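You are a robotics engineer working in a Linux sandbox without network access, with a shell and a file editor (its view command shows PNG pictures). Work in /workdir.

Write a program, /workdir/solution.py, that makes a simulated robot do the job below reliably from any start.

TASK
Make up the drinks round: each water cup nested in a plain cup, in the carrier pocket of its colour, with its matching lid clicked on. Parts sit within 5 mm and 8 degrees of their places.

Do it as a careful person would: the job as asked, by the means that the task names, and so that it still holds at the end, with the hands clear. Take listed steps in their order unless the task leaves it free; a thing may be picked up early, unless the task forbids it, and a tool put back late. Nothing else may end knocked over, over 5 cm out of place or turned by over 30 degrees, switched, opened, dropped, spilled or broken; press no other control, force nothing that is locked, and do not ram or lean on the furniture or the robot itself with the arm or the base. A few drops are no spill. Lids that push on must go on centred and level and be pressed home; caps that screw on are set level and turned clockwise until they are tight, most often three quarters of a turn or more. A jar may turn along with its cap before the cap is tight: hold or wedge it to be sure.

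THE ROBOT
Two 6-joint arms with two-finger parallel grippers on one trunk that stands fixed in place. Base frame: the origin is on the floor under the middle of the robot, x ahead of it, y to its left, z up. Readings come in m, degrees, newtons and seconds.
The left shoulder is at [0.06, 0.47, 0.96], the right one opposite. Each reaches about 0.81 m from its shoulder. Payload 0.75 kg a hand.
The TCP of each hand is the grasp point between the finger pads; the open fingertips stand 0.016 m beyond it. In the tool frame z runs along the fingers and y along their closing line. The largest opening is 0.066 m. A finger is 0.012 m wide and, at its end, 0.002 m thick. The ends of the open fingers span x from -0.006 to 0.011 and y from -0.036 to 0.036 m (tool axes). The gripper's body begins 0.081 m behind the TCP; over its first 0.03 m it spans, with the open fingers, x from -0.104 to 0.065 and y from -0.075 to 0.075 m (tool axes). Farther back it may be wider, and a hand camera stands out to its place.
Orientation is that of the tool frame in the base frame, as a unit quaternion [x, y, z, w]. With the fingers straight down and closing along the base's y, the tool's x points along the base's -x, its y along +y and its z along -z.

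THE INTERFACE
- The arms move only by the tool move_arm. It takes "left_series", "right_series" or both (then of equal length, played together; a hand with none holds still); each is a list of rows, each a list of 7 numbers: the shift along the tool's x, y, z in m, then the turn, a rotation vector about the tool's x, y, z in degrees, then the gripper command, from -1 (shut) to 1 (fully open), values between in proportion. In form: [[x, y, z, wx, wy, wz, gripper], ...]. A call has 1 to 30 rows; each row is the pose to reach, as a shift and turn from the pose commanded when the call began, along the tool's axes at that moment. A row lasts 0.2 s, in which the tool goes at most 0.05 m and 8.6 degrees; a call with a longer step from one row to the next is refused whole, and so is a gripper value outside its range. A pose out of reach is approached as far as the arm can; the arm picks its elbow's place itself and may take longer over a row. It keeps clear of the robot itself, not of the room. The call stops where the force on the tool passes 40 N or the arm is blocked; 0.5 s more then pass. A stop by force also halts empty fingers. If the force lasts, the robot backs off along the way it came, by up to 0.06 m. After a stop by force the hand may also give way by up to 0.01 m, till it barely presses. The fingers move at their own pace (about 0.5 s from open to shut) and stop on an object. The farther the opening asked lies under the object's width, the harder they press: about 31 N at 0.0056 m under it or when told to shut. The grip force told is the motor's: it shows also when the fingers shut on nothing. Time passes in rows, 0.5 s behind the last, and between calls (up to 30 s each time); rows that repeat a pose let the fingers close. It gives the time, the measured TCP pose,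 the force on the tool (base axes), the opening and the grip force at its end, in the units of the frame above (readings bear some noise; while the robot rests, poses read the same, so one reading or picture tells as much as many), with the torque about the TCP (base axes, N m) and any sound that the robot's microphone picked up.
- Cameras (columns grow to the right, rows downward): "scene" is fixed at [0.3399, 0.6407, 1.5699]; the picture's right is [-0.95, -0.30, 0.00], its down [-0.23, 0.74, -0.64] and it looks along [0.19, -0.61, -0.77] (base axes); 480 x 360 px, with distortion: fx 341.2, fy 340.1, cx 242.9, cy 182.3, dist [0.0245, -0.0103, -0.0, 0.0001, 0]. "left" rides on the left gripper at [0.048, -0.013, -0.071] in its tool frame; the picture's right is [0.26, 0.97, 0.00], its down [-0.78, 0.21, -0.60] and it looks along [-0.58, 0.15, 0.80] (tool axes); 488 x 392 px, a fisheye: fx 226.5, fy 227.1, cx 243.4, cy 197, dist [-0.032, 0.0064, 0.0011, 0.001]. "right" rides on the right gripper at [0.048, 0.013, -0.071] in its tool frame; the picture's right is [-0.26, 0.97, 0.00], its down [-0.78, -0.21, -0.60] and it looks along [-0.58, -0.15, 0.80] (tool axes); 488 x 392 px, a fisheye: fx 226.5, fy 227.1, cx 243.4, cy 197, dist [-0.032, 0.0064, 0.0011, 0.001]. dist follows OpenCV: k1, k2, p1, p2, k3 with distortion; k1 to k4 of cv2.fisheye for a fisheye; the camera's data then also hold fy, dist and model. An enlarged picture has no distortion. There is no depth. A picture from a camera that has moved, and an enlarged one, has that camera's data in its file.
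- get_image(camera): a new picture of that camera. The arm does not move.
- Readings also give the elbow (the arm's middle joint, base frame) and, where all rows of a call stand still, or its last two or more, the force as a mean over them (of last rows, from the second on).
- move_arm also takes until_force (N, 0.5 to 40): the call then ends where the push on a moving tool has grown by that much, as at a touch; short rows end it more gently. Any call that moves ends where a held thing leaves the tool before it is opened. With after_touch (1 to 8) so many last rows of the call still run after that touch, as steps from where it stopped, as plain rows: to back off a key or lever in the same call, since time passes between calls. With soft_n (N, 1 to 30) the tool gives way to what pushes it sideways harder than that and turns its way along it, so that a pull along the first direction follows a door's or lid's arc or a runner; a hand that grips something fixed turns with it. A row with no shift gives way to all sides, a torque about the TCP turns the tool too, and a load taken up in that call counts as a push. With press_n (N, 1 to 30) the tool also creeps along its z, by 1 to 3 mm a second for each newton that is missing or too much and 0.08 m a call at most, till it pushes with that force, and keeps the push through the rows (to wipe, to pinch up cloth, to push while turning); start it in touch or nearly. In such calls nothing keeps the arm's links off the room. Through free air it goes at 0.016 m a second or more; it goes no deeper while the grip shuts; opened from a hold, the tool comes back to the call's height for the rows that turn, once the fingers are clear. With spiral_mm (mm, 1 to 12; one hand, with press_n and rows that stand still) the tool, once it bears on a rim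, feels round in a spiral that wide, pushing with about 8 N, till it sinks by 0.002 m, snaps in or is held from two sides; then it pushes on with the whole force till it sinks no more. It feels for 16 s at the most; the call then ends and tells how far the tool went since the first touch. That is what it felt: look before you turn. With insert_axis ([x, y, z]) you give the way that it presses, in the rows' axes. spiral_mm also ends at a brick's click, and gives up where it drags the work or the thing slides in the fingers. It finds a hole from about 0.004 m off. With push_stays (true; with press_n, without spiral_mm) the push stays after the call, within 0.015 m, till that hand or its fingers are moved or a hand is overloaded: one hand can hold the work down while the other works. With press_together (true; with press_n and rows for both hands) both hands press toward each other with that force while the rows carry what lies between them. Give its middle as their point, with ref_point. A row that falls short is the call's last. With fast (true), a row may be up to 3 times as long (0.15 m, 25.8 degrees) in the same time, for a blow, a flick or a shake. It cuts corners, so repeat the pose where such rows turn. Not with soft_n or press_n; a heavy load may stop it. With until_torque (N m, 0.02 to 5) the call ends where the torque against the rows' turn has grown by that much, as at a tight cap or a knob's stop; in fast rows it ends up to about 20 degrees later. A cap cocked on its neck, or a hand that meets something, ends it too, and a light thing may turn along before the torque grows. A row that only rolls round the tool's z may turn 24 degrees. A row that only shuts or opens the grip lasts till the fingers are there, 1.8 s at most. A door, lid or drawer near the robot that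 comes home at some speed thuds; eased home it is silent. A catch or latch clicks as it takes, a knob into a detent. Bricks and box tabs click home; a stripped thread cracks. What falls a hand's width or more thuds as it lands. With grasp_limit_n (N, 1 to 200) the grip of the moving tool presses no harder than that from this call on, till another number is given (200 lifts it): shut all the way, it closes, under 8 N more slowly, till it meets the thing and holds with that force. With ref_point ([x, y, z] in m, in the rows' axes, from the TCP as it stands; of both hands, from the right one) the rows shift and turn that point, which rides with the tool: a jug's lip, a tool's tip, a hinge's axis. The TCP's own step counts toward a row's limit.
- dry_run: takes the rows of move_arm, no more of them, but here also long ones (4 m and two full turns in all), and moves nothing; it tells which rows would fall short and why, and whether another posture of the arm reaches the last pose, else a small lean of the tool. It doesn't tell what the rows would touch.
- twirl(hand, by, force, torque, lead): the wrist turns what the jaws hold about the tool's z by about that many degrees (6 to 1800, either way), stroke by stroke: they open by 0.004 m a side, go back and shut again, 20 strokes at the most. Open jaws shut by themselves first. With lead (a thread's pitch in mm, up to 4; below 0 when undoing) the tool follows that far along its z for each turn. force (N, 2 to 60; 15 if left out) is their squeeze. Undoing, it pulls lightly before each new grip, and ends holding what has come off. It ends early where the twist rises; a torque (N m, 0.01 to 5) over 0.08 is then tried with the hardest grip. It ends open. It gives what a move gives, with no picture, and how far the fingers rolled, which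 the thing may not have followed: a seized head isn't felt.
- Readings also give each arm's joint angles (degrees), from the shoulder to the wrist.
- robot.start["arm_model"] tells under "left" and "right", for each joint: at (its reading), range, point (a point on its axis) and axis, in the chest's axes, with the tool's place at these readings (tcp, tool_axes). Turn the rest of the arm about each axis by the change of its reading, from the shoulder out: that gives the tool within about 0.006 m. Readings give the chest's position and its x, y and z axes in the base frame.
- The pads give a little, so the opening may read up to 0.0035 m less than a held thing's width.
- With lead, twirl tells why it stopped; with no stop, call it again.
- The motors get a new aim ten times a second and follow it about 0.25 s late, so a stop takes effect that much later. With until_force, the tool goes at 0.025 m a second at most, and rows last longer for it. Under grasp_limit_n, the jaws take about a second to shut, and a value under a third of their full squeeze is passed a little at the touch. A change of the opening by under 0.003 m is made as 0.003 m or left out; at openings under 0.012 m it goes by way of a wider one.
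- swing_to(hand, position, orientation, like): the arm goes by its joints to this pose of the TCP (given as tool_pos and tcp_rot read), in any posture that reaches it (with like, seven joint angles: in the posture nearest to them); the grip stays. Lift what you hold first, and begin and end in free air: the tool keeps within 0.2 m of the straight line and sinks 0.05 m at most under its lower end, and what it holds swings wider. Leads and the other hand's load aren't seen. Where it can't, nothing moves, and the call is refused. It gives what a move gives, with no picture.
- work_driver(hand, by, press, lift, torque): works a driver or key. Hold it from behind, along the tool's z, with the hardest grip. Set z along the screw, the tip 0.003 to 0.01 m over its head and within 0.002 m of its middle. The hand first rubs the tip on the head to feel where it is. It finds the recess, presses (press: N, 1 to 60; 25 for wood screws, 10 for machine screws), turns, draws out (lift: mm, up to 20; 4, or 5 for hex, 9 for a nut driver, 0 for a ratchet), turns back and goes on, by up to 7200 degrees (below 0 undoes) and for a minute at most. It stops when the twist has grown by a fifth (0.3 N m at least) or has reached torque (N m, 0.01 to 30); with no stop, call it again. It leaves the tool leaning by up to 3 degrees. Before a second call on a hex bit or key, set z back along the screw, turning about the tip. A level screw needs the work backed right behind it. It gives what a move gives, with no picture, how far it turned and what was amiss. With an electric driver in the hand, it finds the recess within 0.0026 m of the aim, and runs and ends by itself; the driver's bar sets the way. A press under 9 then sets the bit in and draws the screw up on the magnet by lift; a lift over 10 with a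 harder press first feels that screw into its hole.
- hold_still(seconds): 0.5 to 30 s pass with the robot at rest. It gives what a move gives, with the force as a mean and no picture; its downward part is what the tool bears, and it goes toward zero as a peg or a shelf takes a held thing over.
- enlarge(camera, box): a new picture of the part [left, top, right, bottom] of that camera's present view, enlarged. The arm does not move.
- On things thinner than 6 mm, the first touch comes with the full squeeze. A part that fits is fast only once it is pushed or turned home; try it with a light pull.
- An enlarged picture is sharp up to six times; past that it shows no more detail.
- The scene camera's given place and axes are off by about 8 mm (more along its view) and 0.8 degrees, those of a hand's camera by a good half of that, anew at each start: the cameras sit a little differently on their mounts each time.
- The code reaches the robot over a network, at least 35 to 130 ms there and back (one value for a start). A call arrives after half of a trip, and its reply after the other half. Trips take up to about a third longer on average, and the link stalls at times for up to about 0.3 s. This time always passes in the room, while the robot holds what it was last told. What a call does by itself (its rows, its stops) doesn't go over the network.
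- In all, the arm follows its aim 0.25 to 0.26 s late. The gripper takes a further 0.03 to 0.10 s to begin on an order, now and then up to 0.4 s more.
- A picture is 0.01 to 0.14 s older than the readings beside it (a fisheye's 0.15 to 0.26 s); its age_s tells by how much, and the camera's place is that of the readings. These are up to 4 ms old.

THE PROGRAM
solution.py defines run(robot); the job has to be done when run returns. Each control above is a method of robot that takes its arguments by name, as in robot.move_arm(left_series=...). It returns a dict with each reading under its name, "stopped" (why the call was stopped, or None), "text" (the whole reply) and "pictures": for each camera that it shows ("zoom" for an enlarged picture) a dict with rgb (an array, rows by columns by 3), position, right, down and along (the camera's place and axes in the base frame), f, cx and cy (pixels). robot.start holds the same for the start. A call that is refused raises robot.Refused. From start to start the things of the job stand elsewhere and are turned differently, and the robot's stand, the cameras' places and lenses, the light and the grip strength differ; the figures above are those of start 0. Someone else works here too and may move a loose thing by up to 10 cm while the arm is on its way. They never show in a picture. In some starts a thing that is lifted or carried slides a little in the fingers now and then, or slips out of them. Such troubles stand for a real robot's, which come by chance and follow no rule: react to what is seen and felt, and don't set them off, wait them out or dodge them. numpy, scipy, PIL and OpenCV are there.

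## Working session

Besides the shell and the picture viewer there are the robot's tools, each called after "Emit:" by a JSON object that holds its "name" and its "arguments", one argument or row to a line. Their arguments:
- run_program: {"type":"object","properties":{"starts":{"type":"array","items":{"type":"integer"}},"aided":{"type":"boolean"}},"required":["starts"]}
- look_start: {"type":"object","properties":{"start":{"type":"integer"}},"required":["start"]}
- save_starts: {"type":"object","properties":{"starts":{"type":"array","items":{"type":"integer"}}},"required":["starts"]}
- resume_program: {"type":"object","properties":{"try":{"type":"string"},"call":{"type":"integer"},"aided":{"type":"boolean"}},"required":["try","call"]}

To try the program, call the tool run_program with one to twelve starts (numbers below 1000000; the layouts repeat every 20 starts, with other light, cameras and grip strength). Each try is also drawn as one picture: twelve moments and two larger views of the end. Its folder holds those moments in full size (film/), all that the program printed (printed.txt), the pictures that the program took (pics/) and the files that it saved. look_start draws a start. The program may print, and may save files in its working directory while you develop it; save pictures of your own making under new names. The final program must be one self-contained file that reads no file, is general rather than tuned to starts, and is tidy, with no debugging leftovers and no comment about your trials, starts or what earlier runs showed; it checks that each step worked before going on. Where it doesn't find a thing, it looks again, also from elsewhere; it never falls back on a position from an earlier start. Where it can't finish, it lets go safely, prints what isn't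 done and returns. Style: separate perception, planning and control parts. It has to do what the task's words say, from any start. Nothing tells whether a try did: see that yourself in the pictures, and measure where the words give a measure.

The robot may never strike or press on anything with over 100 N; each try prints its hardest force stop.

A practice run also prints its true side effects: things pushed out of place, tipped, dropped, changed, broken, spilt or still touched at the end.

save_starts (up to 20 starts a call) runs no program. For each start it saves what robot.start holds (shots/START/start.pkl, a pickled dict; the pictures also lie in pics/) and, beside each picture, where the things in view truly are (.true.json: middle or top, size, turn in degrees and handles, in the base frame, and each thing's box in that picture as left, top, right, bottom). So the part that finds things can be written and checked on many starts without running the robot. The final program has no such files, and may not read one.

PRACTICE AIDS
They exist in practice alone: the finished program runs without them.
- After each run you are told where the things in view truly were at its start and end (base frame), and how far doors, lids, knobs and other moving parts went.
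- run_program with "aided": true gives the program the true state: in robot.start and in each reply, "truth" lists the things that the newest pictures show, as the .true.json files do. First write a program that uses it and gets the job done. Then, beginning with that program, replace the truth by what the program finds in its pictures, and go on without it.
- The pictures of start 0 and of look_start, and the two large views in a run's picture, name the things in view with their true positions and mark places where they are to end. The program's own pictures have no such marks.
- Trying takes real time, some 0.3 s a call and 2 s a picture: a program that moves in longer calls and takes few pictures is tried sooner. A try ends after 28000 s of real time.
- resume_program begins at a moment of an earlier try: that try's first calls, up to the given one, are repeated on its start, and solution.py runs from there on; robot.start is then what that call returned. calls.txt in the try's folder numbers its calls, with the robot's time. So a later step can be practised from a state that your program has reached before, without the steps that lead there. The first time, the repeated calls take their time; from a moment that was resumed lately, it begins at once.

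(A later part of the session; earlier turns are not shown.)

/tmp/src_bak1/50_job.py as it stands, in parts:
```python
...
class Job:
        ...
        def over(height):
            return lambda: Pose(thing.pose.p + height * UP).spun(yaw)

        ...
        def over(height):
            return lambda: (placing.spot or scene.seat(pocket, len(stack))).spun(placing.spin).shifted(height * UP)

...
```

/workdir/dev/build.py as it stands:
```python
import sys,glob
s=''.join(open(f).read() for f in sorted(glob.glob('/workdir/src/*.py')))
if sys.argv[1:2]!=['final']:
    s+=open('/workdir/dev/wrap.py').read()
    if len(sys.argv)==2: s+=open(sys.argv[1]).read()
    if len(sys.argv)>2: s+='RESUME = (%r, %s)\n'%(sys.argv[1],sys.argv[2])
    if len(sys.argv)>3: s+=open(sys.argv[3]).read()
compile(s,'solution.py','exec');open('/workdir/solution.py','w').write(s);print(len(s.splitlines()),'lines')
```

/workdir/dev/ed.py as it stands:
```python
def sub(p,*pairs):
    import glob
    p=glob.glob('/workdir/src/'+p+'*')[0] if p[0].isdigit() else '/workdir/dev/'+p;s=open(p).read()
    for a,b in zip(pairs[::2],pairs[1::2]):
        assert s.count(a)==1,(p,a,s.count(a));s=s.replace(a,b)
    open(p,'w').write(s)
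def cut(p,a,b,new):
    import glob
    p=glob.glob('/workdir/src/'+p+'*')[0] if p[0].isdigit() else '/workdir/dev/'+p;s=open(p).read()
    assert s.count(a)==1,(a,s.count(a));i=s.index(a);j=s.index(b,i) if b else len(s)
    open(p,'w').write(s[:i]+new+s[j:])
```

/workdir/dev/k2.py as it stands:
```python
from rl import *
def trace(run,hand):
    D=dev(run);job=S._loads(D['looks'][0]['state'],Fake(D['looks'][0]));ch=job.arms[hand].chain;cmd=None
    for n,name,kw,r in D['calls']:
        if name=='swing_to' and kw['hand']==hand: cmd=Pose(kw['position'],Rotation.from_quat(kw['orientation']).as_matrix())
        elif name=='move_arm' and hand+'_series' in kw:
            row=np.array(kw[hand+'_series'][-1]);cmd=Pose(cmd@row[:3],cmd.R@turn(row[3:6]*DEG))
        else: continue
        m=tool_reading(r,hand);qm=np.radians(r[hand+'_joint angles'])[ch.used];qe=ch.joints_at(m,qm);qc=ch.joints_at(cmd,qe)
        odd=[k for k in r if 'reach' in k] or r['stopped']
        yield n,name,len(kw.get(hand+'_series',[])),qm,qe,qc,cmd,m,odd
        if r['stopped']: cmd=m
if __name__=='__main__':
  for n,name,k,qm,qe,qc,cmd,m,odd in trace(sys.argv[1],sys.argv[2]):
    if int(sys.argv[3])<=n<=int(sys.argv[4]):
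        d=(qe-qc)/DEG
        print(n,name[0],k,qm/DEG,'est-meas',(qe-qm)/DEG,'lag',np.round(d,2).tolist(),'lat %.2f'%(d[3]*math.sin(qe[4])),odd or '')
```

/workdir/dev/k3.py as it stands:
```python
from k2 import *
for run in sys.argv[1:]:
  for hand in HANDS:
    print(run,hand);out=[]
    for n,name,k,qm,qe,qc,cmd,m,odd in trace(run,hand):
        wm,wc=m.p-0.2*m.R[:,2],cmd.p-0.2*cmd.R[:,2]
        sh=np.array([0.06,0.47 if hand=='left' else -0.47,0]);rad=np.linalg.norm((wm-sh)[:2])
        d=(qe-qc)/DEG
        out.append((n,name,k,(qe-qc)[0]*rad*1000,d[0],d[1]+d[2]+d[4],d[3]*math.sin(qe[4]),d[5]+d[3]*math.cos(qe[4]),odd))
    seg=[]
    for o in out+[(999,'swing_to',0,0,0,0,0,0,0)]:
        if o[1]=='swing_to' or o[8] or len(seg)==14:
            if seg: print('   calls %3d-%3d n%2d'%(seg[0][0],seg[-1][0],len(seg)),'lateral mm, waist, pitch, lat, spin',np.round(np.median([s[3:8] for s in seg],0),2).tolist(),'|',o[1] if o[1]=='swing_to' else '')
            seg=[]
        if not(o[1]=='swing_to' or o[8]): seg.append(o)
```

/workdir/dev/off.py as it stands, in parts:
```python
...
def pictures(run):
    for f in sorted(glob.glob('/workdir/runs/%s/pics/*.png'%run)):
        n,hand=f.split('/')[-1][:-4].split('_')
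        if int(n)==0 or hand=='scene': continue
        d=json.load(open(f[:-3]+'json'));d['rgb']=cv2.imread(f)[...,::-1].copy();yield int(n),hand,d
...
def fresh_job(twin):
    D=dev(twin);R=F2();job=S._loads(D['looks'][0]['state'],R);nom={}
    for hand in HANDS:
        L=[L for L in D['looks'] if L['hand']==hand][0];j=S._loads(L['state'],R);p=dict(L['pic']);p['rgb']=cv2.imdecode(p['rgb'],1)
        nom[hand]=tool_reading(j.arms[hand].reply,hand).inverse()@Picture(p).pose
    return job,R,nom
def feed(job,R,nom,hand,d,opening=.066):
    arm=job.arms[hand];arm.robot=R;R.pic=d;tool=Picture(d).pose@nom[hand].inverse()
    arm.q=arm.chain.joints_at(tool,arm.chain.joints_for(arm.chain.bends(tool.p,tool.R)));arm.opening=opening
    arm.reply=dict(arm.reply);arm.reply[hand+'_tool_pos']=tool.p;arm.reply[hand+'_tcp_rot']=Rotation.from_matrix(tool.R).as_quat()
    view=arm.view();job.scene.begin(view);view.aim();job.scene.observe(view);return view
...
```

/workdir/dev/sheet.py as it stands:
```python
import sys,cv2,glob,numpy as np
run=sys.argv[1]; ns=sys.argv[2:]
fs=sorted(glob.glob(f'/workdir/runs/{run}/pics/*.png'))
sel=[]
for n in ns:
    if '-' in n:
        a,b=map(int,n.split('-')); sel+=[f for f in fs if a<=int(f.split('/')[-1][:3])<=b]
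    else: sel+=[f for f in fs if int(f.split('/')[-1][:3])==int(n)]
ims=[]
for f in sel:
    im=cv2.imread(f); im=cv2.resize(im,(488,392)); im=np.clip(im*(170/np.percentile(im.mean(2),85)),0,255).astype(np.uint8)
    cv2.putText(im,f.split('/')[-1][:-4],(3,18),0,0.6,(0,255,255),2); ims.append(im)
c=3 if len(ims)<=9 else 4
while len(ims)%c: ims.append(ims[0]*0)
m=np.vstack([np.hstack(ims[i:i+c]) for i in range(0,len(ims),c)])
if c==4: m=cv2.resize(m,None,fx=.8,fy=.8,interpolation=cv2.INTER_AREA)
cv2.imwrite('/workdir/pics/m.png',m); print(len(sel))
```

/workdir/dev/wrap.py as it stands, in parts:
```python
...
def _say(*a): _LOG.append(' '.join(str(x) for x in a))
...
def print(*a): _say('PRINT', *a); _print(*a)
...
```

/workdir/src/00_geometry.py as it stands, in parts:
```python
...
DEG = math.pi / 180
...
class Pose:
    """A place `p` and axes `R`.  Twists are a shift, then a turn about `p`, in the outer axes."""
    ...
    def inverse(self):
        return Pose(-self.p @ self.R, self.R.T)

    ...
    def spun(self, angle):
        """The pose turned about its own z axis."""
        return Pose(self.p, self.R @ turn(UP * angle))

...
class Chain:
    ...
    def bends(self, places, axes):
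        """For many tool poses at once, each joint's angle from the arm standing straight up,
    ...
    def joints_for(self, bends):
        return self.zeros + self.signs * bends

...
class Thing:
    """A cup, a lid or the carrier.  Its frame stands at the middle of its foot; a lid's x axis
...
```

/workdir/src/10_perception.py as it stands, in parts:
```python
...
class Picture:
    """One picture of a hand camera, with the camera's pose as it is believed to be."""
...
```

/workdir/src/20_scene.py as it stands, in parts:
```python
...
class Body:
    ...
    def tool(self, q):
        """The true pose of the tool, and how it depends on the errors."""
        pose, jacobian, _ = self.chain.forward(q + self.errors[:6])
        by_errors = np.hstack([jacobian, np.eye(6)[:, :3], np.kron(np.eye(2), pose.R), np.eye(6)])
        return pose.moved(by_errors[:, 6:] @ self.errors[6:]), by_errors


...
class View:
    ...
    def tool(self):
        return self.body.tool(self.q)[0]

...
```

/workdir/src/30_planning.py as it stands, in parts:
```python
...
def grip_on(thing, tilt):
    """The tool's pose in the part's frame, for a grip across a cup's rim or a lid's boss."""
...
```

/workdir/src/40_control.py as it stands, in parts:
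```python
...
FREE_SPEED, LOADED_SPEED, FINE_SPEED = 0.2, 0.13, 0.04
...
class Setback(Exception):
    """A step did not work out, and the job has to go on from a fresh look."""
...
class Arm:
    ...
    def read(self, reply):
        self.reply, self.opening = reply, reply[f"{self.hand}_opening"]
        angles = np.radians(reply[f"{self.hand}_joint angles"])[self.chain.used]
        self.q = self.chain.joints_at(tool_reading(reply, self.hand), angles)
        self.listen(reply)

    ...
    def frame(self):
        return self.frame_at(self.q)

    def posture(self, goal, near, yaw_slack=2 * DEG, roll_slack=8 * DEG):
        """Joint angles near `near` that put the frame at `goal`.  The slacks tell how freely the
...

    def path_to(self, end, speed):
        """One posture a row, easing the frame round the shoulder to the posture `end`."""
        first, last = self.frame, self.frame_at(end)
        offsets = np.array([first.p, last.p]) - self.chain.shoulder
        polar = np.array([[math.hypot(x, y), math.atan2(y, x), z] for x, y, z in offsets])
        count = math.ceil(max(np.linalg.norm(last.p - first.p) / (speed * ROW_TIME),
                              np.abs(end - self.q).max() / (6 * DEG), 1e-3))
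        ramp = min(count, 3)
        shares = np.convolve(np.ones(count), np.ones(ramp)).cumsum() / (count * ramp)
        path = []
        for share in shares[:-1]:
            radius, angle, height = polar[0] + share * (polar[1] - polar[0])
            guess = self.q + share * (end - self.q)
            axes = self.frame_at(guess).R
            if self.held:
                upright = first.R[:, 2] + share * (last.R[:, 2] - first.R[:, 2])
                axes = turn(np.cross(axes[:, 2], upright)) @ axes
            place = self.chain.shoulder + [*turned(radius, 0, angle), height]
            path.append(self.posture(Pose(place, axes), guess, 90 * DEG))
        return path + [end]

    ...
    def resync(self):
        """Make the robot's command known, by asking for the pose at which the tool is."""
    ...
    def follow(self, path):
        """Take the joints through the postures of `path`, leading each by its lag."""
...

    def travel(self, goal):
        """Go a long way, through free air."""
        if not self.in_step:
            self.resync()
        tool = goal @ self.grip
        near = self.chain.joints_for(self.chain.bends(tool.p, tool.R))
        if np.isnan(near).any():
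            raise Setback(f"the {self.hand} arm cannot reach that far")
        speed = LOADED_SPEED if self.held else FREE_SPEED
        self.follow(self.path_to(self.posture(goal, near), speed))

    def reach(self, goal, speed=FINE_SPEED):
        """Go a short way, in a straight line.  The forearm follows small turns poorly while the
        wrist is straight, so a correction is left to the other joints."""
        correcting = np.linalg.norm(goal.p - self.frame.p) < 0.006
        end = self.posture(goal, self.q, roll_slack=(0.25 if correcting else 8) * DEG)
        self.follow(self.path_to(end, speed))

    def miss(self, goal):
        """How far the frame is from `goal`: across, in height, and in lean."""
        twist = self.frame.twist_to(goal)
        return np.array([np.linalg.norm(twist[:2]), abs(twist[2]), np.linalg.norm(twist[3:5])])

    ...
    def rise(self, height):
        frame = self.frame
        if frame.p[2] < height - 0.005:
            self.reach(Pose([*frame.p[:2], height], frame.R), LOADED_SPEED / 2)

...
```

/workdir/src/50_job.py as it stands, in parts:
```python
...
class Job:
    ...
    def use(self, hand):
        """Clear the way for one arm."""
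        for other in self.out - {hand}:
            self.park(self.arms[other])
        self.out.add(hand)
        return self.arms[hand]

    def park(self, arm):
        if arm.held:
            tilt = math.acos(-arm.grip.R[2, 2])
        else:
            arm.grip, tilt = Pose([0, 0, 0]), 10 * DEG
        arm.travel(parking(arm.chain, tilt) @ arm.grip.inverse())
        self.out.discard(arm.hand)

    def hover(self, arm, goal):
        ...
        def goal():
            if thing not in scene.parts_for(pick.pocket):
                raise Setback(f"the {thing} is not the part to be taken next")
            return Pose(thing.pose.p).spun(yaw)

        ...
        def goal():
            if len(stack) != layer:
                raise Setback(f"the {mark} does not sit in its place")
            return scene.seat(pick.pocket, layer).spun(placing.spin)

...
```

```bash
cd /workdir/dev; python3 sheet.py 042_start77 129-212; cat > o6.py <<'E'
from off import *
job,R,nom=fresh_job('043_start77')
for n,hand,d in pictures('042_start77'):
    arm=job.arms[hand];tool=Picture(d).pose@nom[hand].inverse()
    b=arm.chain.bends(tool.p,tool.R)
    s=''
    if n<20 or n>120:
        try:
            v=feed(job,R,nom,hand,d);c=job.scene.carrier;s='C %s %s'%(np.round(c.pose.p*1000,1),c.match and round(c.match,2))
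        except Exception as e: s=repr(e)
    if 120<=n<=262: print(n,hand,np.round(tool.p*1000),np.round(b/DEG,1),'tilt',np.round(np.degrees(np.arccos(-tool.R[2,2])),1),s)
E
python3 o6.py
```

```text
21
125 left [444.  72. 913.] [-45.5  41.1  66.   -1.6  54.    1.8] tilt 18.9 C [484.2  38.4 754.9] 0.8
129 right [ 402. -166.  911.] [ 41.5  20.1 103.2   1.   26.1  -1.8] tilt 30.7 C [483.9  38.3 754.8] 0.84
131 right [ 404. -168.  845.] [ 41.1  28.1 107.1   1.9  13.9  -2.5] tilt 30.9 C [483.9  38.2 754.8] 0.62
137 right [ 405. -169.  822.] [ 40.9  31.3 108.3   4.6   9.   -6.3] tilt 31.4 C [483.8  38.1 754.8] 0.66
140 right [ 405. -167.  909.] [ 40.8  20.3 103.3   3.   25.6  -3.9] tilt 30.8 C [483.7  38.2 754.8] 0.49
143 right [537. -12. 910.] [43.7 59.2 37.5  0.7 52.9 -0.4] tilt 30.4 C [483.9  38.3 754.8] 0.66
148 right [538. -12. 896.] [43.7 59.8 39.   0.8 50.7 -1.3] tilt 30.5 C [483.9  38.3 754.8] 0.67
157 right [538.  -9. 927.] [43.5 58.8 35.2  2.  54.9 -1.8] tilt 31.3 C [482.6  49.3 754.8] 0.94
161 left [ 422.   95. 1004.] [-45.5  30.2  66.2  -1.5  63.3   1.1] tilt 20.4 C [482.5  49.5 754.7] 0.93
164 right [ 560. -137.  925.] [33.3 51.  46.4  1.4 63.4 -3.2] tilt 19.2 C [482.6  49.6 754.8] 0.97
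167 right [ 563. -138.  849.] [33.2 55.6 53.1  1.  52.  -3.7] tilt 19.4 C [482.6  49.7 754.8] 1.0
170 right [ 562. -137.  824.] [33.1 57.4 54.6  1.8 48.5 -4.7] tilt 19.5 C [482.6  49.7 754.8] None
173 right [ 562. -137.  922.] [33.1 51.3 46.7  1.7 62.7 -4.4] tilt 19.4 C [482.7  49.8 754.8] 0.98
175 right [447.  -1. 922.] [50.6 53.  43.4 -0.3 64.4  4.8] tilt 19.2 C [482.7  49.5 754.8] 0.71
180 right [446.  -2. 897.] [50.4 53.5 47.3  0.3 60.1  3.6] tilt 19.2 C [482.8  49.5 754.7] 0.59
185 right [444.  -1. 929.] [50.5 51.9 44.3  0.9 64.2  4.4] tilt 19.7 C [482.6  49.4 754.7] 0.94
188 right [ 328. -280.  930.] [ 55.4  29.1  93.6 -34.5  91.4 136.9] tilt 47.2 C [482.6  49.4 754.7] None
194 right [ 330. -278.  847.] [ 55.   39.7  95.3 -34.   81.6 144.9] tilt 46.9 C [482.7  49.4 754.7] None
201 right [ 330. -277.  823.] [ 55.2  43.1  95.4 -34.7  78.9 146.7] tilt 47.3 C [482.7  49.4 754.7] None
204 right [ 329. -276.  928.] [ 55.2  30.3  91.8 -33.3  92.4 137.1] tilt 46.8 C [482.7  49.4 754.7] None
208 right [532.  87. 923.] [49.6 70.7 18.7  0.5 45.7 -0.4] tilt 44.9 C [482.5  49.3 754.7] None
212 right [532.  86. 898.] [49.8 69.  27.5 -0.9 36.8  0.8] tilt 46.7 C [482.6  49.3 754.7] None
219 right [532.  87. 932.] [49.6 70.  18.8  0.8 45.4 -0.6] tilt 45.8 C [482.6  49.4 754.7] None
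221 right [ 432. -303.  929.] [ 24.6   8.6 116.1  -2.   19.8   2.2] tilt 35.5 C [482.5  49.3 754.7] None
223 right [ 432. -304.  847.] [ 24.1  20.5 121.6  -5.7   2.5   4.7] tilt 35.4 C [482.5  49.3 754.7] 1.0
225 right [ 432. -305.  824.] [ 23.9  24.6 122.4  -2.   -2.6   0.7] tilt 35.6 C [482.5  49.3 754.7] None
228 right [ 428. -303.  926.] [ 24.5   8.3 117.1  -0.1  19.4  -0.2] tilt 35.2 C [482.5  49.2 754.7] None
231 right [443.  87. 926.] [54.8 59.7 34.9  3.1 50.9 -4.8] tilt 34.6 C [482.7  49.  754.7] 0.74
233 right [443.  88. 900.] [54.9 60.6 38.3  3.5 46.3 -5.3] tilt 34.9 C [482.7  48.9 754.7] 0.79
238 right [444.  89. 930.] [54.7 60.1 33.4  3.8 51.9 -5.4] tilt 34.7 C [482.7  48.7 754.7] 0.97
242 left [319. 352. 882.] [ -45.    11.2  121.9   36.4   56.8 -122.1] tilt 30.0 C [482.8  48.7 754.7] None
244 left [319. 350. 801.] [ -45.1   25.9  124.6   45.4   43.9 -137.1] tilt 29.9 C [482.8  48.7 754.7] None
247 left [404. 301. 882.] [ -41.3   25.8  101.3   35.6   59.3 -114.8] tilt 30.0 C [482.8  48.6 754.7] None
249 left [403. 302. 801.] [ -41.2   36.7  103.8   41.4   49.2 -125.3] tilt 30.1 C [482.8  48.6 754.7] None
253 left [405. 301. 777.] [ -41.2   40.6  103.3   43.3   46.9 -128.3] tilt 30.1 C [482.8  48.6 754.7] None
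257 left [406. 300. 882.] [ -41.3   26.3  100.4   35.3   59.9 -114.7] tilt 30.0 C [482.8  48.6 754.7] None
259 left [533.  -2. 888.] [-46.1  59.6  42.2   5.2  44.8  -9.8] tilt 33.8 C [482.7  48.6 754.6] 0.89
261 left [533.  -1. 867.] [-46.   60.7  44.2   5.5  41.4  -9.9] tilt 34.0 C [482.6  48.6 754.6] 0.91
```

View /workdir/pics/m.png

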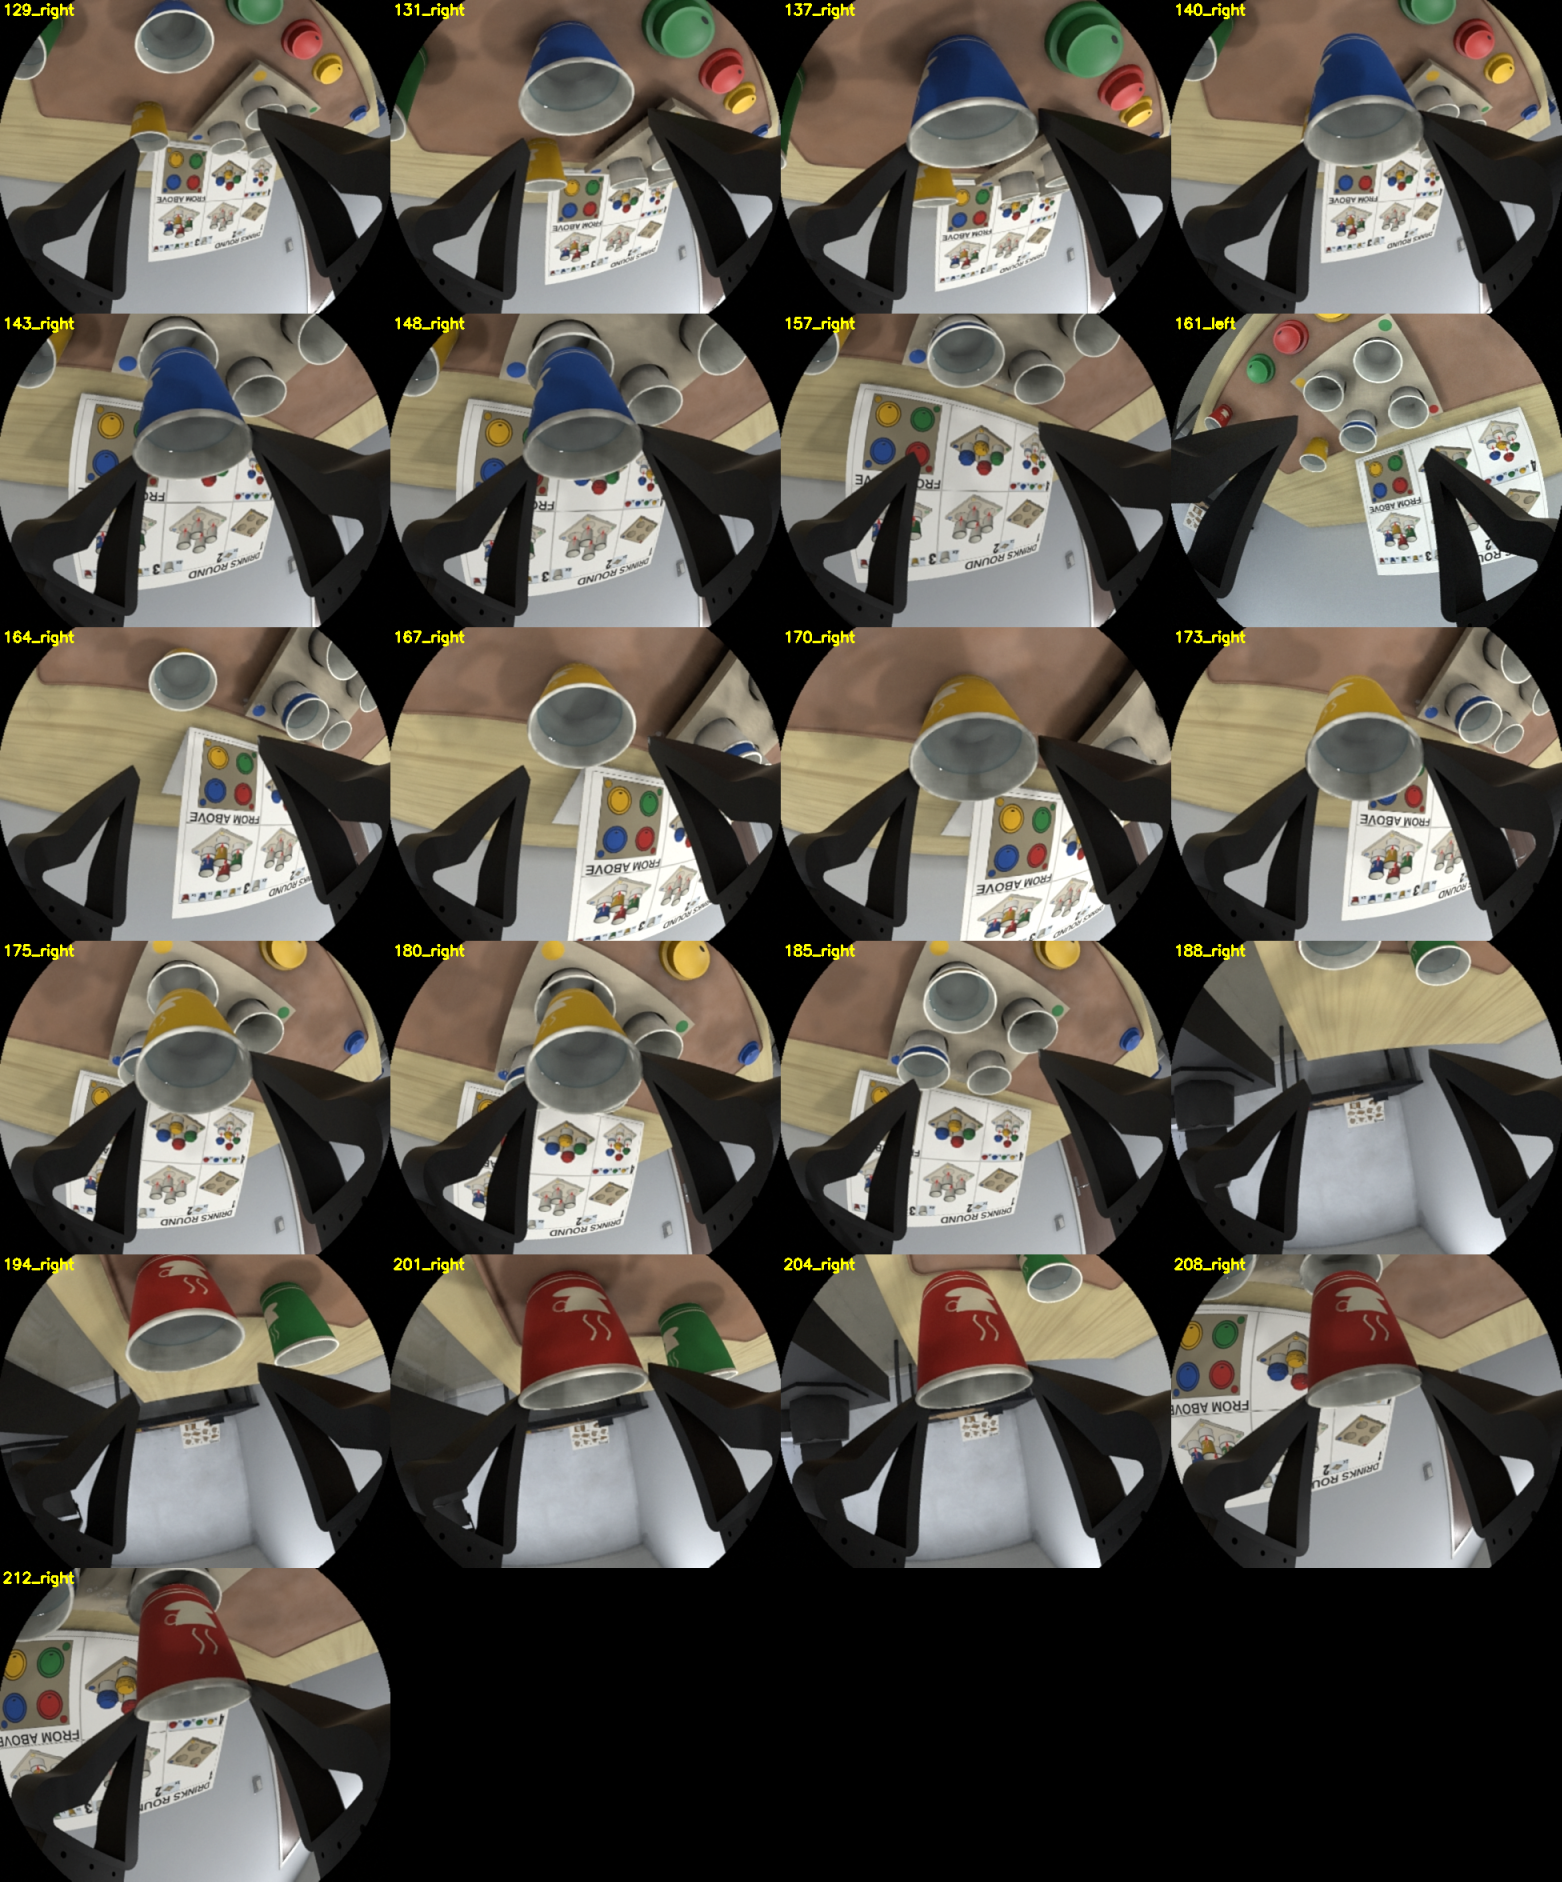

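```bash
cd /workdir/dev; cat > g3.py <<'E'
import glob,re,sys,numpy as np
rows=[]
for f in sorted(glob.glob('/workdir/runs/%s/log.txt'%sys.argv[1])):
    L=open(f).read().split('\n');kind=None;stops={'l':0,'r':0}
    for i,l in enumerate(L):
        if l.startswith(' DELIVER'): kind=l.split()[-2] if 'water' in l else None;done=False
        if l.startswith('TAKE'): kind=None;tilt=int(re.findall(r'tilt (\d+)',l)[0])
        if kind and 'fingers 0.066' in l and not done:
            done=True
            j=i-1
            while ' move n' not in L[j]: j-=1
            e=[float(x) for x in re.findall(r'err \[(.*?)\]',L[j])[0].split()]
            F=eval(re.findall(r'F (\[.*\])',L[j])[0])
            op=float(re.findall(r'-> ([\d.]+)',l)[0]);d=[float(x) for x in re.findall(r'drift \[(.*?)\]',l)[0].split()]
            again='fingers 0.047' in L[i+1]
            rows.append((f.split('/')[-2],i,tilt,e,op,d,again))
z=np.array([r[3][2] for r in rows]);print(len(rows),'z err pct',np.percentile(z,[0,1,5,25,50,75,95,100]))
for r in rows:
    if r[6] or r[3][2]<-1.8 or abs(r[5][1])>1.5 or r[4]<0.064: print(r)
E
python3 g3.py '0[34]*'
```

```text
181 z err pct [-3.3 -2.4 -1.3 -0.1  0.5  1.   1.7  2.4]
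('030_start53', 201, 52, [0.8, 1.0, 0.3], 0.0657, [1.4, 1.6, 2.7], False)
('031_start52', 171, 36, [-0.8, 2.3, -0.2], 0.0661, [-0.9, 1.8, -1.0], False)
('031_start52', 235, 48, [-1.4, 2.0, -2.3], 0.0661, [-0.1, 1.6, -0.6], False)
('031_start58', 168, 24, [0.9, 0.8, 1.0], 0.066, [0.8, 2.2, 0.2], False)
('031_start61', 153, 32, [0.1, 0.5, -2.1], 0.0661, [0.0, 0.8, 0.4], False)
('035_start41', 173, 32, [1.3, 1.1, 0.6], 0.0657, [1.1, 3.6, 2.5], False)
('035_start45', 201, 24, [0.3, 2.4, -0.0], 0.0533, [-0.1, 0.1, 0.0], False)
('035_start55', 285, 16, [0.9, 0.8, 1.1], 0.0657, [-0.3, 3.0, 0.1], False)
('040_start76', 255, 16, [-0.8, 1.7, 0.4], 0.0658, [-1.1, 1.9, -0.6], False)
('043_start83', 237, 40, [-1.2, -2.0, -2.8], 0.066, [-0.1, -4.5, 0.8], True)
('043_start88', 213, 36, [0.7, -0.4, -3.3], 0.0655, [0.8, -0.3, 0.4], False)
```

```bash
cd /workdir; sed -n 203,218p runs/043_start88/log.txt | cut -c1-230; echo; sed -n 233,246p runs/043_start83/log.txt | cut -c1-230; cd dev; python3 k3.py 043_start88 | tail -22
```

```text
   #165 r move n20 err [-2.5  0.7 -5.2] [0.1 0.5 0.2] want [18.77, 68.61, -102.67, -3.51, 35.36, 4.65] miss [-0.02, -0.04, 0.9, 0.26, -0.38, -0.22] F [-16.9, -16.2, -1.9]
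  #166 LOOK49 r t293 [-0.1 -0.2 -0.7] [-0.1 -0.1 -0. ] HELD 0.89 sq0.111 [ 0.1 -2.5 -0.6] [-2.5 -0.7 -0. ] C:94 pc:93 pc:97 
   #167 r move n3 err [-1.2 -1.6 -4.9] [0.  0.6 0.1] want [-0.74, 1.72, -1.55, 2.97, 0.13, -0.87] miss [-0.18, 0.6, -0.42, 0.19, 0.44, -0.34] F [-10.8, -7.8, 1.4]
   #168 r move n1 err [-0.2 -0.6 -4.7] [-0.   0.3 -0. ] want [0.14, -0.59, 0.41, -0.0, -0.42, -0.01] miss [-0.05, 0.46, -0.08, -0.01, -0.12, -0.04] F [16.6, 13.9, -2.6]
   #169 r move n1 err [-1.2 -0.5 -6.1] [0.  0.5 0. ] want [0.05, -0.46, 0.09, -0.0, 0.12, 0.06] miss [-0.07, 0.42, 0.2, 0.09, -0.15, -0.1] F [16.2, 14.0, -4.2]
   #170 r move n1 err [-1.3  1.3 -2.7] [-0.2  0.6  0.1] want [0.08, -0.42, -0.19, -0.13, 0.15, 0.19] miss [0.19, 0.39, -0.41, -0.27, 0.58, 0.2] F [1.7, 0.7, -6.8]
   #171 r move n1 err [-1.   0.1 -2.8] [0.1 0.4 0.2] want [-0.13, -0.39, 0.43, 0.01, -0.59, 0.28] miss [-0.05, 0.28, -0.13, 0.23, 0.24, -0.27] F [15.8, 14.0, -3.0]
  #172 LOOK50 r t301 [0.  0.1 0.2] [ 0.  0. -0.] HELD 0.90 sq0.112 [-0.  0.  0.] [0.1 0.  0. ] C:97 pc:88 pc:100 
  steered z0.829 [-0.9  0.4 -2.5] [ 0.2  0.4 -0.1] q [40.4 52.7 43.5 -1.8 52.6 -4.2]
   #173 r move n8 err [-1.1  0.5 -2.1] [0.3 0.4 0.1] want [0.0, 2.45, 4.66, 0.09, -7.5, -0.38] miss [-0.07, 0.23, -0.15, 0.42, 0.29, -0.26] F [1.7, 1.3, 3.3]
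   #174 r move n3 err [ 0.7 -0.4 -3.3] [-0.  -0.5 -0. ] want [-0.01, 0.15, 0.4, -0.01, -0.9, -0.48] miss [-0.03, -0.08, 0.99, 0.0, -1.42, -0.03] F [9.4, 8.0, 5.6]
   #175 fingers 0.066 -> 0.0655 force 0.0 drift [ 0.8 -0.3  0.4]
   #176 r move n9 err [-0.1  0.4  1.6] [ 0.1 -0.1  0.1] want [-0.0, -4.2, -8.79, -0.34, 12.98, 0.5] miss [-0.03, -0.16, 0.04, 0.21, 0.06, -0.13] F [2.2, 1.0, -5.3]
  #177 LOOK51 r t311 [0.1 0.4 0.1] [-0.  0.  0.]  C:95 pc:100 rwc:98 
 SEATED red water cup [-0.1 -1.   0.2] [  -0.2   -0.6 -162. ] 0.9825451731186136 [576.5 -32.2 772.4]
STEP at call 177

  steered z0.830 [-0.9 -1.5 -0.3] [ 0.   0.2 -0.2] q [42.3 49.1 51.3 -4.5 39.7  3.2]
   #183 r move n9 err [-0.9 -0.9 -4. ] [-0.1  0.4 -0.3] want [0.1, 3.7, 3.34, -0.74, -7.22, 0.84] miss [0.03, 0.41, -0.16, -0.53, 0.14, 0.6] F [-4.4, -4.9, 4.6]
   #184 r move n1 err [-0.8 -1.5 -1.4] [ 0.1  0.  -0.1] want [0.05, -0.39, 0.11, 0.0, -0.07, 0.21] miss [-0.15, -0.07, 0.39, 0.08, -0.3, -0.01] F [11.4, 11.7, -6.8]
   #185 r move n3 err [ 3.5 -0.4  3.8] [-0.1 -0.8  0. ] want [0.12, 0.48, -0.2, 0.0, -0.32, -0.16] miss [-0.02, -0.08, -0.24, -0.17, -0.5, 0.05] F [-17.8, -16.5, 0.9]
   #186 r move n3 err [-1.2 -2.  -2.8] [ 0.2  0.1 -0.1] want [0.05, 0.09, 0.22, 0.0, 0.52, 0.2] miss [-0.27, 0.03, 0.43, 0.44, -0.35, -0.29] F [8.1, 9.8, 2.5]
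   #187 fingers 0.066 -> 0.0660 force 0.1 drift [-0.1 -4.5  0.8]
   #188 fingers 0.047 -> 0.0540 force 9.1 drift [ 1.9 -1.7  1.8]
   #189 r move n1 err [ 0.  -0.5  1.2] [-0.1 -0.1  0. ] want [0.65, -0.13, -0.02, -0.66, 0.64, 0.79] miss [-0.03, -0.18, 0.18, -0.07, -0.11, -0.06] F [14.9, 13.6, -6.5]
   #190 fingers 0.066 -> 0.0660 force 0.2 drift [ 0.9 -1.2  0.7]
   #191 r move n9 err [ 0.3 -2.6  2.7] [ 0.1 -0.2 -0.3] want [0.02, -5.24, -6.58, 1.29, 11.79, -1.62] miss [-0.22, -0.16, -0.15, -0.03, 0.17, 0.14] F [0.2, -0.1, -7.1]
  #192 LOOK53 r t348 [ 0.3  0.4 -0.1] [ 0.1 -0.  -0. ]  rwc:98 
 SEATED red water cup [-0.6 -0.2 -0.5] [   0.1   -0.3 -155.9] 0.9778328570605989 [570.5  -8.9 772.1]
STEP at call 192
TAKE right blue water cup [ 461.5 -252.5  754.9] pocket 3 tilt 24 cost 0.5
   calls  65-111 n14 lateral mm, waist, pitch, lat, spin [-0.74, -0.08, 1.88, -0.05, 0.05] | 
   calls 113-115 n 3 lateral mm, waist, pitch, lat, spin [-1.18, -0.12, 3.42, -0.14, -0.14] | 
   calls 118-119 n 2 lateral mm, waist, pitch, lat, spin [0.14, 0.01, 0.98, -0.04, 0.14] | swing_to
   calls 122-138 n12 lateral mm, waist, pitch, lat, spin [0.11, 0.02, 1.3, -0.0, -0.03] | 
   calls 141-142 n 2 lateral mm, waist, pitch, lat, spin [0.44, 0.06, 0.83, 0.03, -0.01] | swing_to
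   calls 145-155 n 8 lateral mm, waist, pitch, lat, spin [0.4, 0.04, 1.56, -0.02, 0.02] | swing_to
043_start88 right
   calls   2- 35 n14 lateral mm, waist, pitch, lat, spin [-0.27, -0.03, 1.19, -0.01, 0.0] | 
   calls  38- 39 n 2 lateral mm, waist, pitch, lat, spin [0.05, 0.0, 1.24, 0.09, -0.09] | swing_to
   calls  42- 79 n14 lateral mm, waist, pitch, lat, spin [0.49, 0.05, 2.17, 0.13, 0.02] | 
   calls  81- 83 n 3 lateral mm, waist, pitch, lat, spin [-0.04, -0.0, 3.74, 0.15, 0.21] | 
   calls  86- 87 n 2 lateral mm, waist, pitch, lat, spin [0.56, 0.06, 1.02, -0.02, 0.02] | swing_to
   calls  90-163 n14 lateral mm, waist, pitch, lat, spin [0.08, 0.01, 1.12, 0.0, -0.02] | 
   calls 165-184 n14 lateral mm, waist, pitch, lat, spin [0.39, 0.04, 2.45, 0.05, -0.06] | 
   calls 185-205 n14 lateral mm, waist, pitch, lat, spin [0.91, 0.1, 2.7, -0.02, -0.19] | 
   calls 207-229 n14 lateral mm, waist, pitch, lat, spin [0.34, 0.04, 1.71, 0.11, -0.03] | 
   calls 230-250 n14 lateral mm, waist, pitch, lat, spin [0.63, 0.08, 2.15, -0.0, 0.03] | 
   calls 251-267 n14 lateral mm, waist, pitch, lat, spin [0.92, 0.09, 2.86, 0.15, -0.08] | 
   calls 268-286 n14 lateral mm, waist, pitch, lat, spin [0.27, 0.03, 1.58, 0.15, -0.11] | 
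   calls 288-306 n14 lateral mm, waist, pitch, lat, spin [-0.16, -0.02, 1.32, 0.08, -0.1] | 
   calls 307-327 n14 lateral mm, waist, pitch, lat, spin [0.14, 0.02, 2.4, 0.11, -0.11] | 
   calls 328-335 n 7 lateral mm, waist, pitch, lat, spin [0.89, 0.1, 0.61, -0.04, -0.03] | swing_to
```

```bash
cd /workdir/dev; python3 - <<'E'
from ed import *
sub('50','''        self.out.discard(arm.hand)
''','''        arm.in_step = False  # any stop of the other arm resets this one's command too
        self.out.discard(arm.hand)
''')
cut('40','''    def travel(self, goal):''','''    def miss(self, goal):''','''    def travel(self, goal):
        """Go a long way, through free air."""
        if not self.in_step:
            self.resync()
        speed = LOADED_SPEED if self.held else FREE_SPEED
        self.follow(self.path_to(self.usual_posture(goal), speed))

    def reach(self, goal, speed=FINE_SPEED):
        """Go a short way, in a straight line.  The forearm follows small turns poorly while the
        wrist is straight, so a correction is left to the other joints."""
        correcting = np.linalg.norm(goal.p - self.frame.p) < 0.006
        end = self.posture(goal, self.q, roll_slack=(0.25 if correcting else 8) * DEG)
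        flipped = abs(end[3]) > 90 * DEG
        self.follow(self.path_to(self.usual_posture(goal) if flipped else end, speed))

''')
sub('40','''    def path_to(self, end, speed):''','''    def usual_posture(self, goal):
        """The posture for `goal` that has the elbow on top and the wrist not flipped over."""
        tool = goal @ self.grip
        near = self.chain.joints_for(self.chain.bends(tool.p, tool.R))
        if np.isnan(near).any():
            raise Setback(f"the {self.hand} arm cannot reach that far")
        return self.posture(goal, near)

    def path_to(self, end, speed):''')
E
cat > e15.py <<'E'
def experiment(job, hand, pocket, R):
    arm = job.use('right'); arm.in_step = False
    arm.grip = grip_on(Thing('cup', 'red', None), 36 * DEG)
    class H: pass
    rng = np.random.default_rng(1)
    for trial, roll in enumerate([0, 8, -8, 15, -15, 25, -25, 40, -40, 60, -60, 4, -4, 12, -12]):
        # a posture in free air over the empty edge of the table, with the wrist bent back
        q = np.radians([20, -2.0 - rng.uniform(0, 3), 148, roll, -rng.uniform(8, 16), -roll * 0.75])
        try:
            arm.held = None
            if not arm.in_step: arm.resync()
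            arm.follow(arm.path_to(q, 0.1))
            f = arm.frame; arm.grip = Pose(f.p).spun(f.yaw).inverse() @ arm.body.tool(arm.q)[0]
            _say('TRIAL', roll, 'at', arm.q / DEG, arm.frame.p * 1000, 'tool', arm.body.tool(arm.q)[0].p * 1000)
            arm.held = H()
            arm.rise(arm.frame.p[2] + 0.086)
            _say('   RISEN', arm.q / DEG, 'lean', arm.frame.lean / DEG)
        except Setback as e:
            _say('   FAIL', e, arm.q / DEG)
            arm.held = None
        arm.held = None
        try:
            if not arm.in_step: arm.resync()
            arm.follow(arm.path_to(np.radians([20, -20, 143, 0, 25, 0]), 0.1))
        except Setback as e: _say('   FAIL2', e, arm.q / DEG)
E
cd ..; grep -n "STEP at" runs/043_start77/log.txt | tr '\n' ' '; grep -n TAKE runs/043_start77/log.txt
```

```text
1:STEP at call 0 32:STEP at call 29 45:STEP at call 39 59:STEP at call 49 72:STEP at call 59 86:STEP at call 69 99:STEP at call 79 113:STEP at call 89 126:STEP at call 99 140:STEP at call 109 154:STEP at call 119 171:STEP at call 132 185:STEP at call 142 199:STEP at call 152 212:STEP at call 161 225:STEP at call 170 242:STEP at call 183 258:STEP at call 195 279:STEP at call 212 292:STEP at call 221 309:STEP at call 233 323:STEP at call 243 340:STEP at call 255 353:STEP at call 264 371:STEP at call 277 19:TAKE left plain cup [543.3 250.5 755. ] pocket 3 tilt 32 cost 1.9
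46:TAKE left plain cup [563.8 376.1 755.2] pocket 0 tilt 20 cost 0.1
73:TAKE left plain cup [435.9 205.3 755. ] pocket 2 tilt 20 cost 0.2
100:TAKE left plain cup [316.4 258.2 755.1] pocket 1 tilt 16 cost 0.0
127:TAKE right blue water cup [ 399.5 -163.3  755. ] pocket 3 tilt 32 cost 1.6
155:TAKE right red water cup [ 328.8 -278.   755.1] pocket 0 tilt 52 cost 8.2
186:TAKE right yellow water cup [ 556.8 -132.7  755. ] pocket 2 tilt 20 cost 0.1
213:TAKE right green water cup [ 430.8 -298.6  755.1] pocket 1 tilt 32 cost 2.3
243:TAKE left blue lid [318.1 360.9 754.9] pocket 3 tilt 32 cost 3.7
280:TAKE left red lid [333.  -10.4 755. ] pocket 0 tilt 20 cost 0.2
310:TAKE left yellow lid [330.6  79.2 754.9] pocket 2 tilt 20 cost 0.1
341:TAKE left green lid [ 335.5 -101.1  754.6] pocket 1 tilt 24 cost 0.6
```

```bash
cd /workdir; python3 dev/build.py 043_start77 277 dev/e15.py
```

```text
2064 lines
```

Emit:
{"name": "resume_program", "arguments": {
  "try": "043_start77",
  "call": 277,
  "aided": true
}}

```text
start 77: the program ran to its end; ended at 640 s after 47 calls; force stops 0; side effects: none; picture: runs/044_start77/film.png
truly, at the start (base frame, m): cup carrier middle [0.491, 0.035, 0.771], turned -89.0 degrees; plain cup middle [0.552, 0.247, 0.786], turned -14.0 degrees; water cup middle [0.333, -0.281, 0.786], turned 79.0 degrees; plain cup middle [0.573, 0.373, 0.786], turned -40.0 degrees; water cup middle [0.405, -0.167, 0.786], turned -89.0 degrees; plain cup middle [0.444, 0.202, 0.786], turned -178.0 degrees; water cup middle [0.435, -0.302, 0.786], turned -178.0 degrees; plain cup middle [0.324, 0.256, 0.786], turned 46.0 degrees; water cup middle [0.562, -0.137, 0.786], turned -122.0 degrees; cup lid middle [0.339, -0.013, 0.763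], turned -89.0 degrees; cup lid middle [0.327, 0.358, 0.763], turned 5.0 degrees; cup lid middle [0.341, -0.103, 0.763], turned -89.0 degrees; cup lid middle [0.337, 0.077, 0.763], turned -89.0 degrees; drinks tray middle [0.446, 0.034, 0.754], turned -89.0 degrees
truly, at the end (base frame, m): cup carrier middle [0.491, 0.035, 0.771], turned -89.0 degrees; plain cup middle [0.536, -0.009, 0.79], turned -33.0 degrees; water cup middle [0.536, 0.082, 0.803], turned 92.0 degrees; plain cup middle [0.536, 0.082, 0.79], turned -70.0 degrees; water cup middle [0.536, -0.009, 0.803], turned -87.0 degrees; plain cup middle [0.446, -0.01, 0.79], turned 164.0 degrees; water cup middle [0.443, 0.082, 0.802], turned -141.0 degrees; plain cup middle [0.443, 0.082, 0.79], turned 39.0 degrees; water cup middle [0.446, -0.01, 0.802], turned -106.0 degrees; cup lid middle [0.536, 0.082, 0.838], turned -88.0 degrees; cup lid middle [0.536, -0.009, 0.838], turned -90.0 degrees; cup lid middle [0.443, 0.082, 0.838], turned -91.0 degrees; cup lid middle [0.446, -0.01, 0.838], turned -88.0 degrees; drinks tray middle [0.446, 0.034, 0.754], turned -89.0 degrees
calls 324 looks 0 robot time 639.9 wall 76
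```

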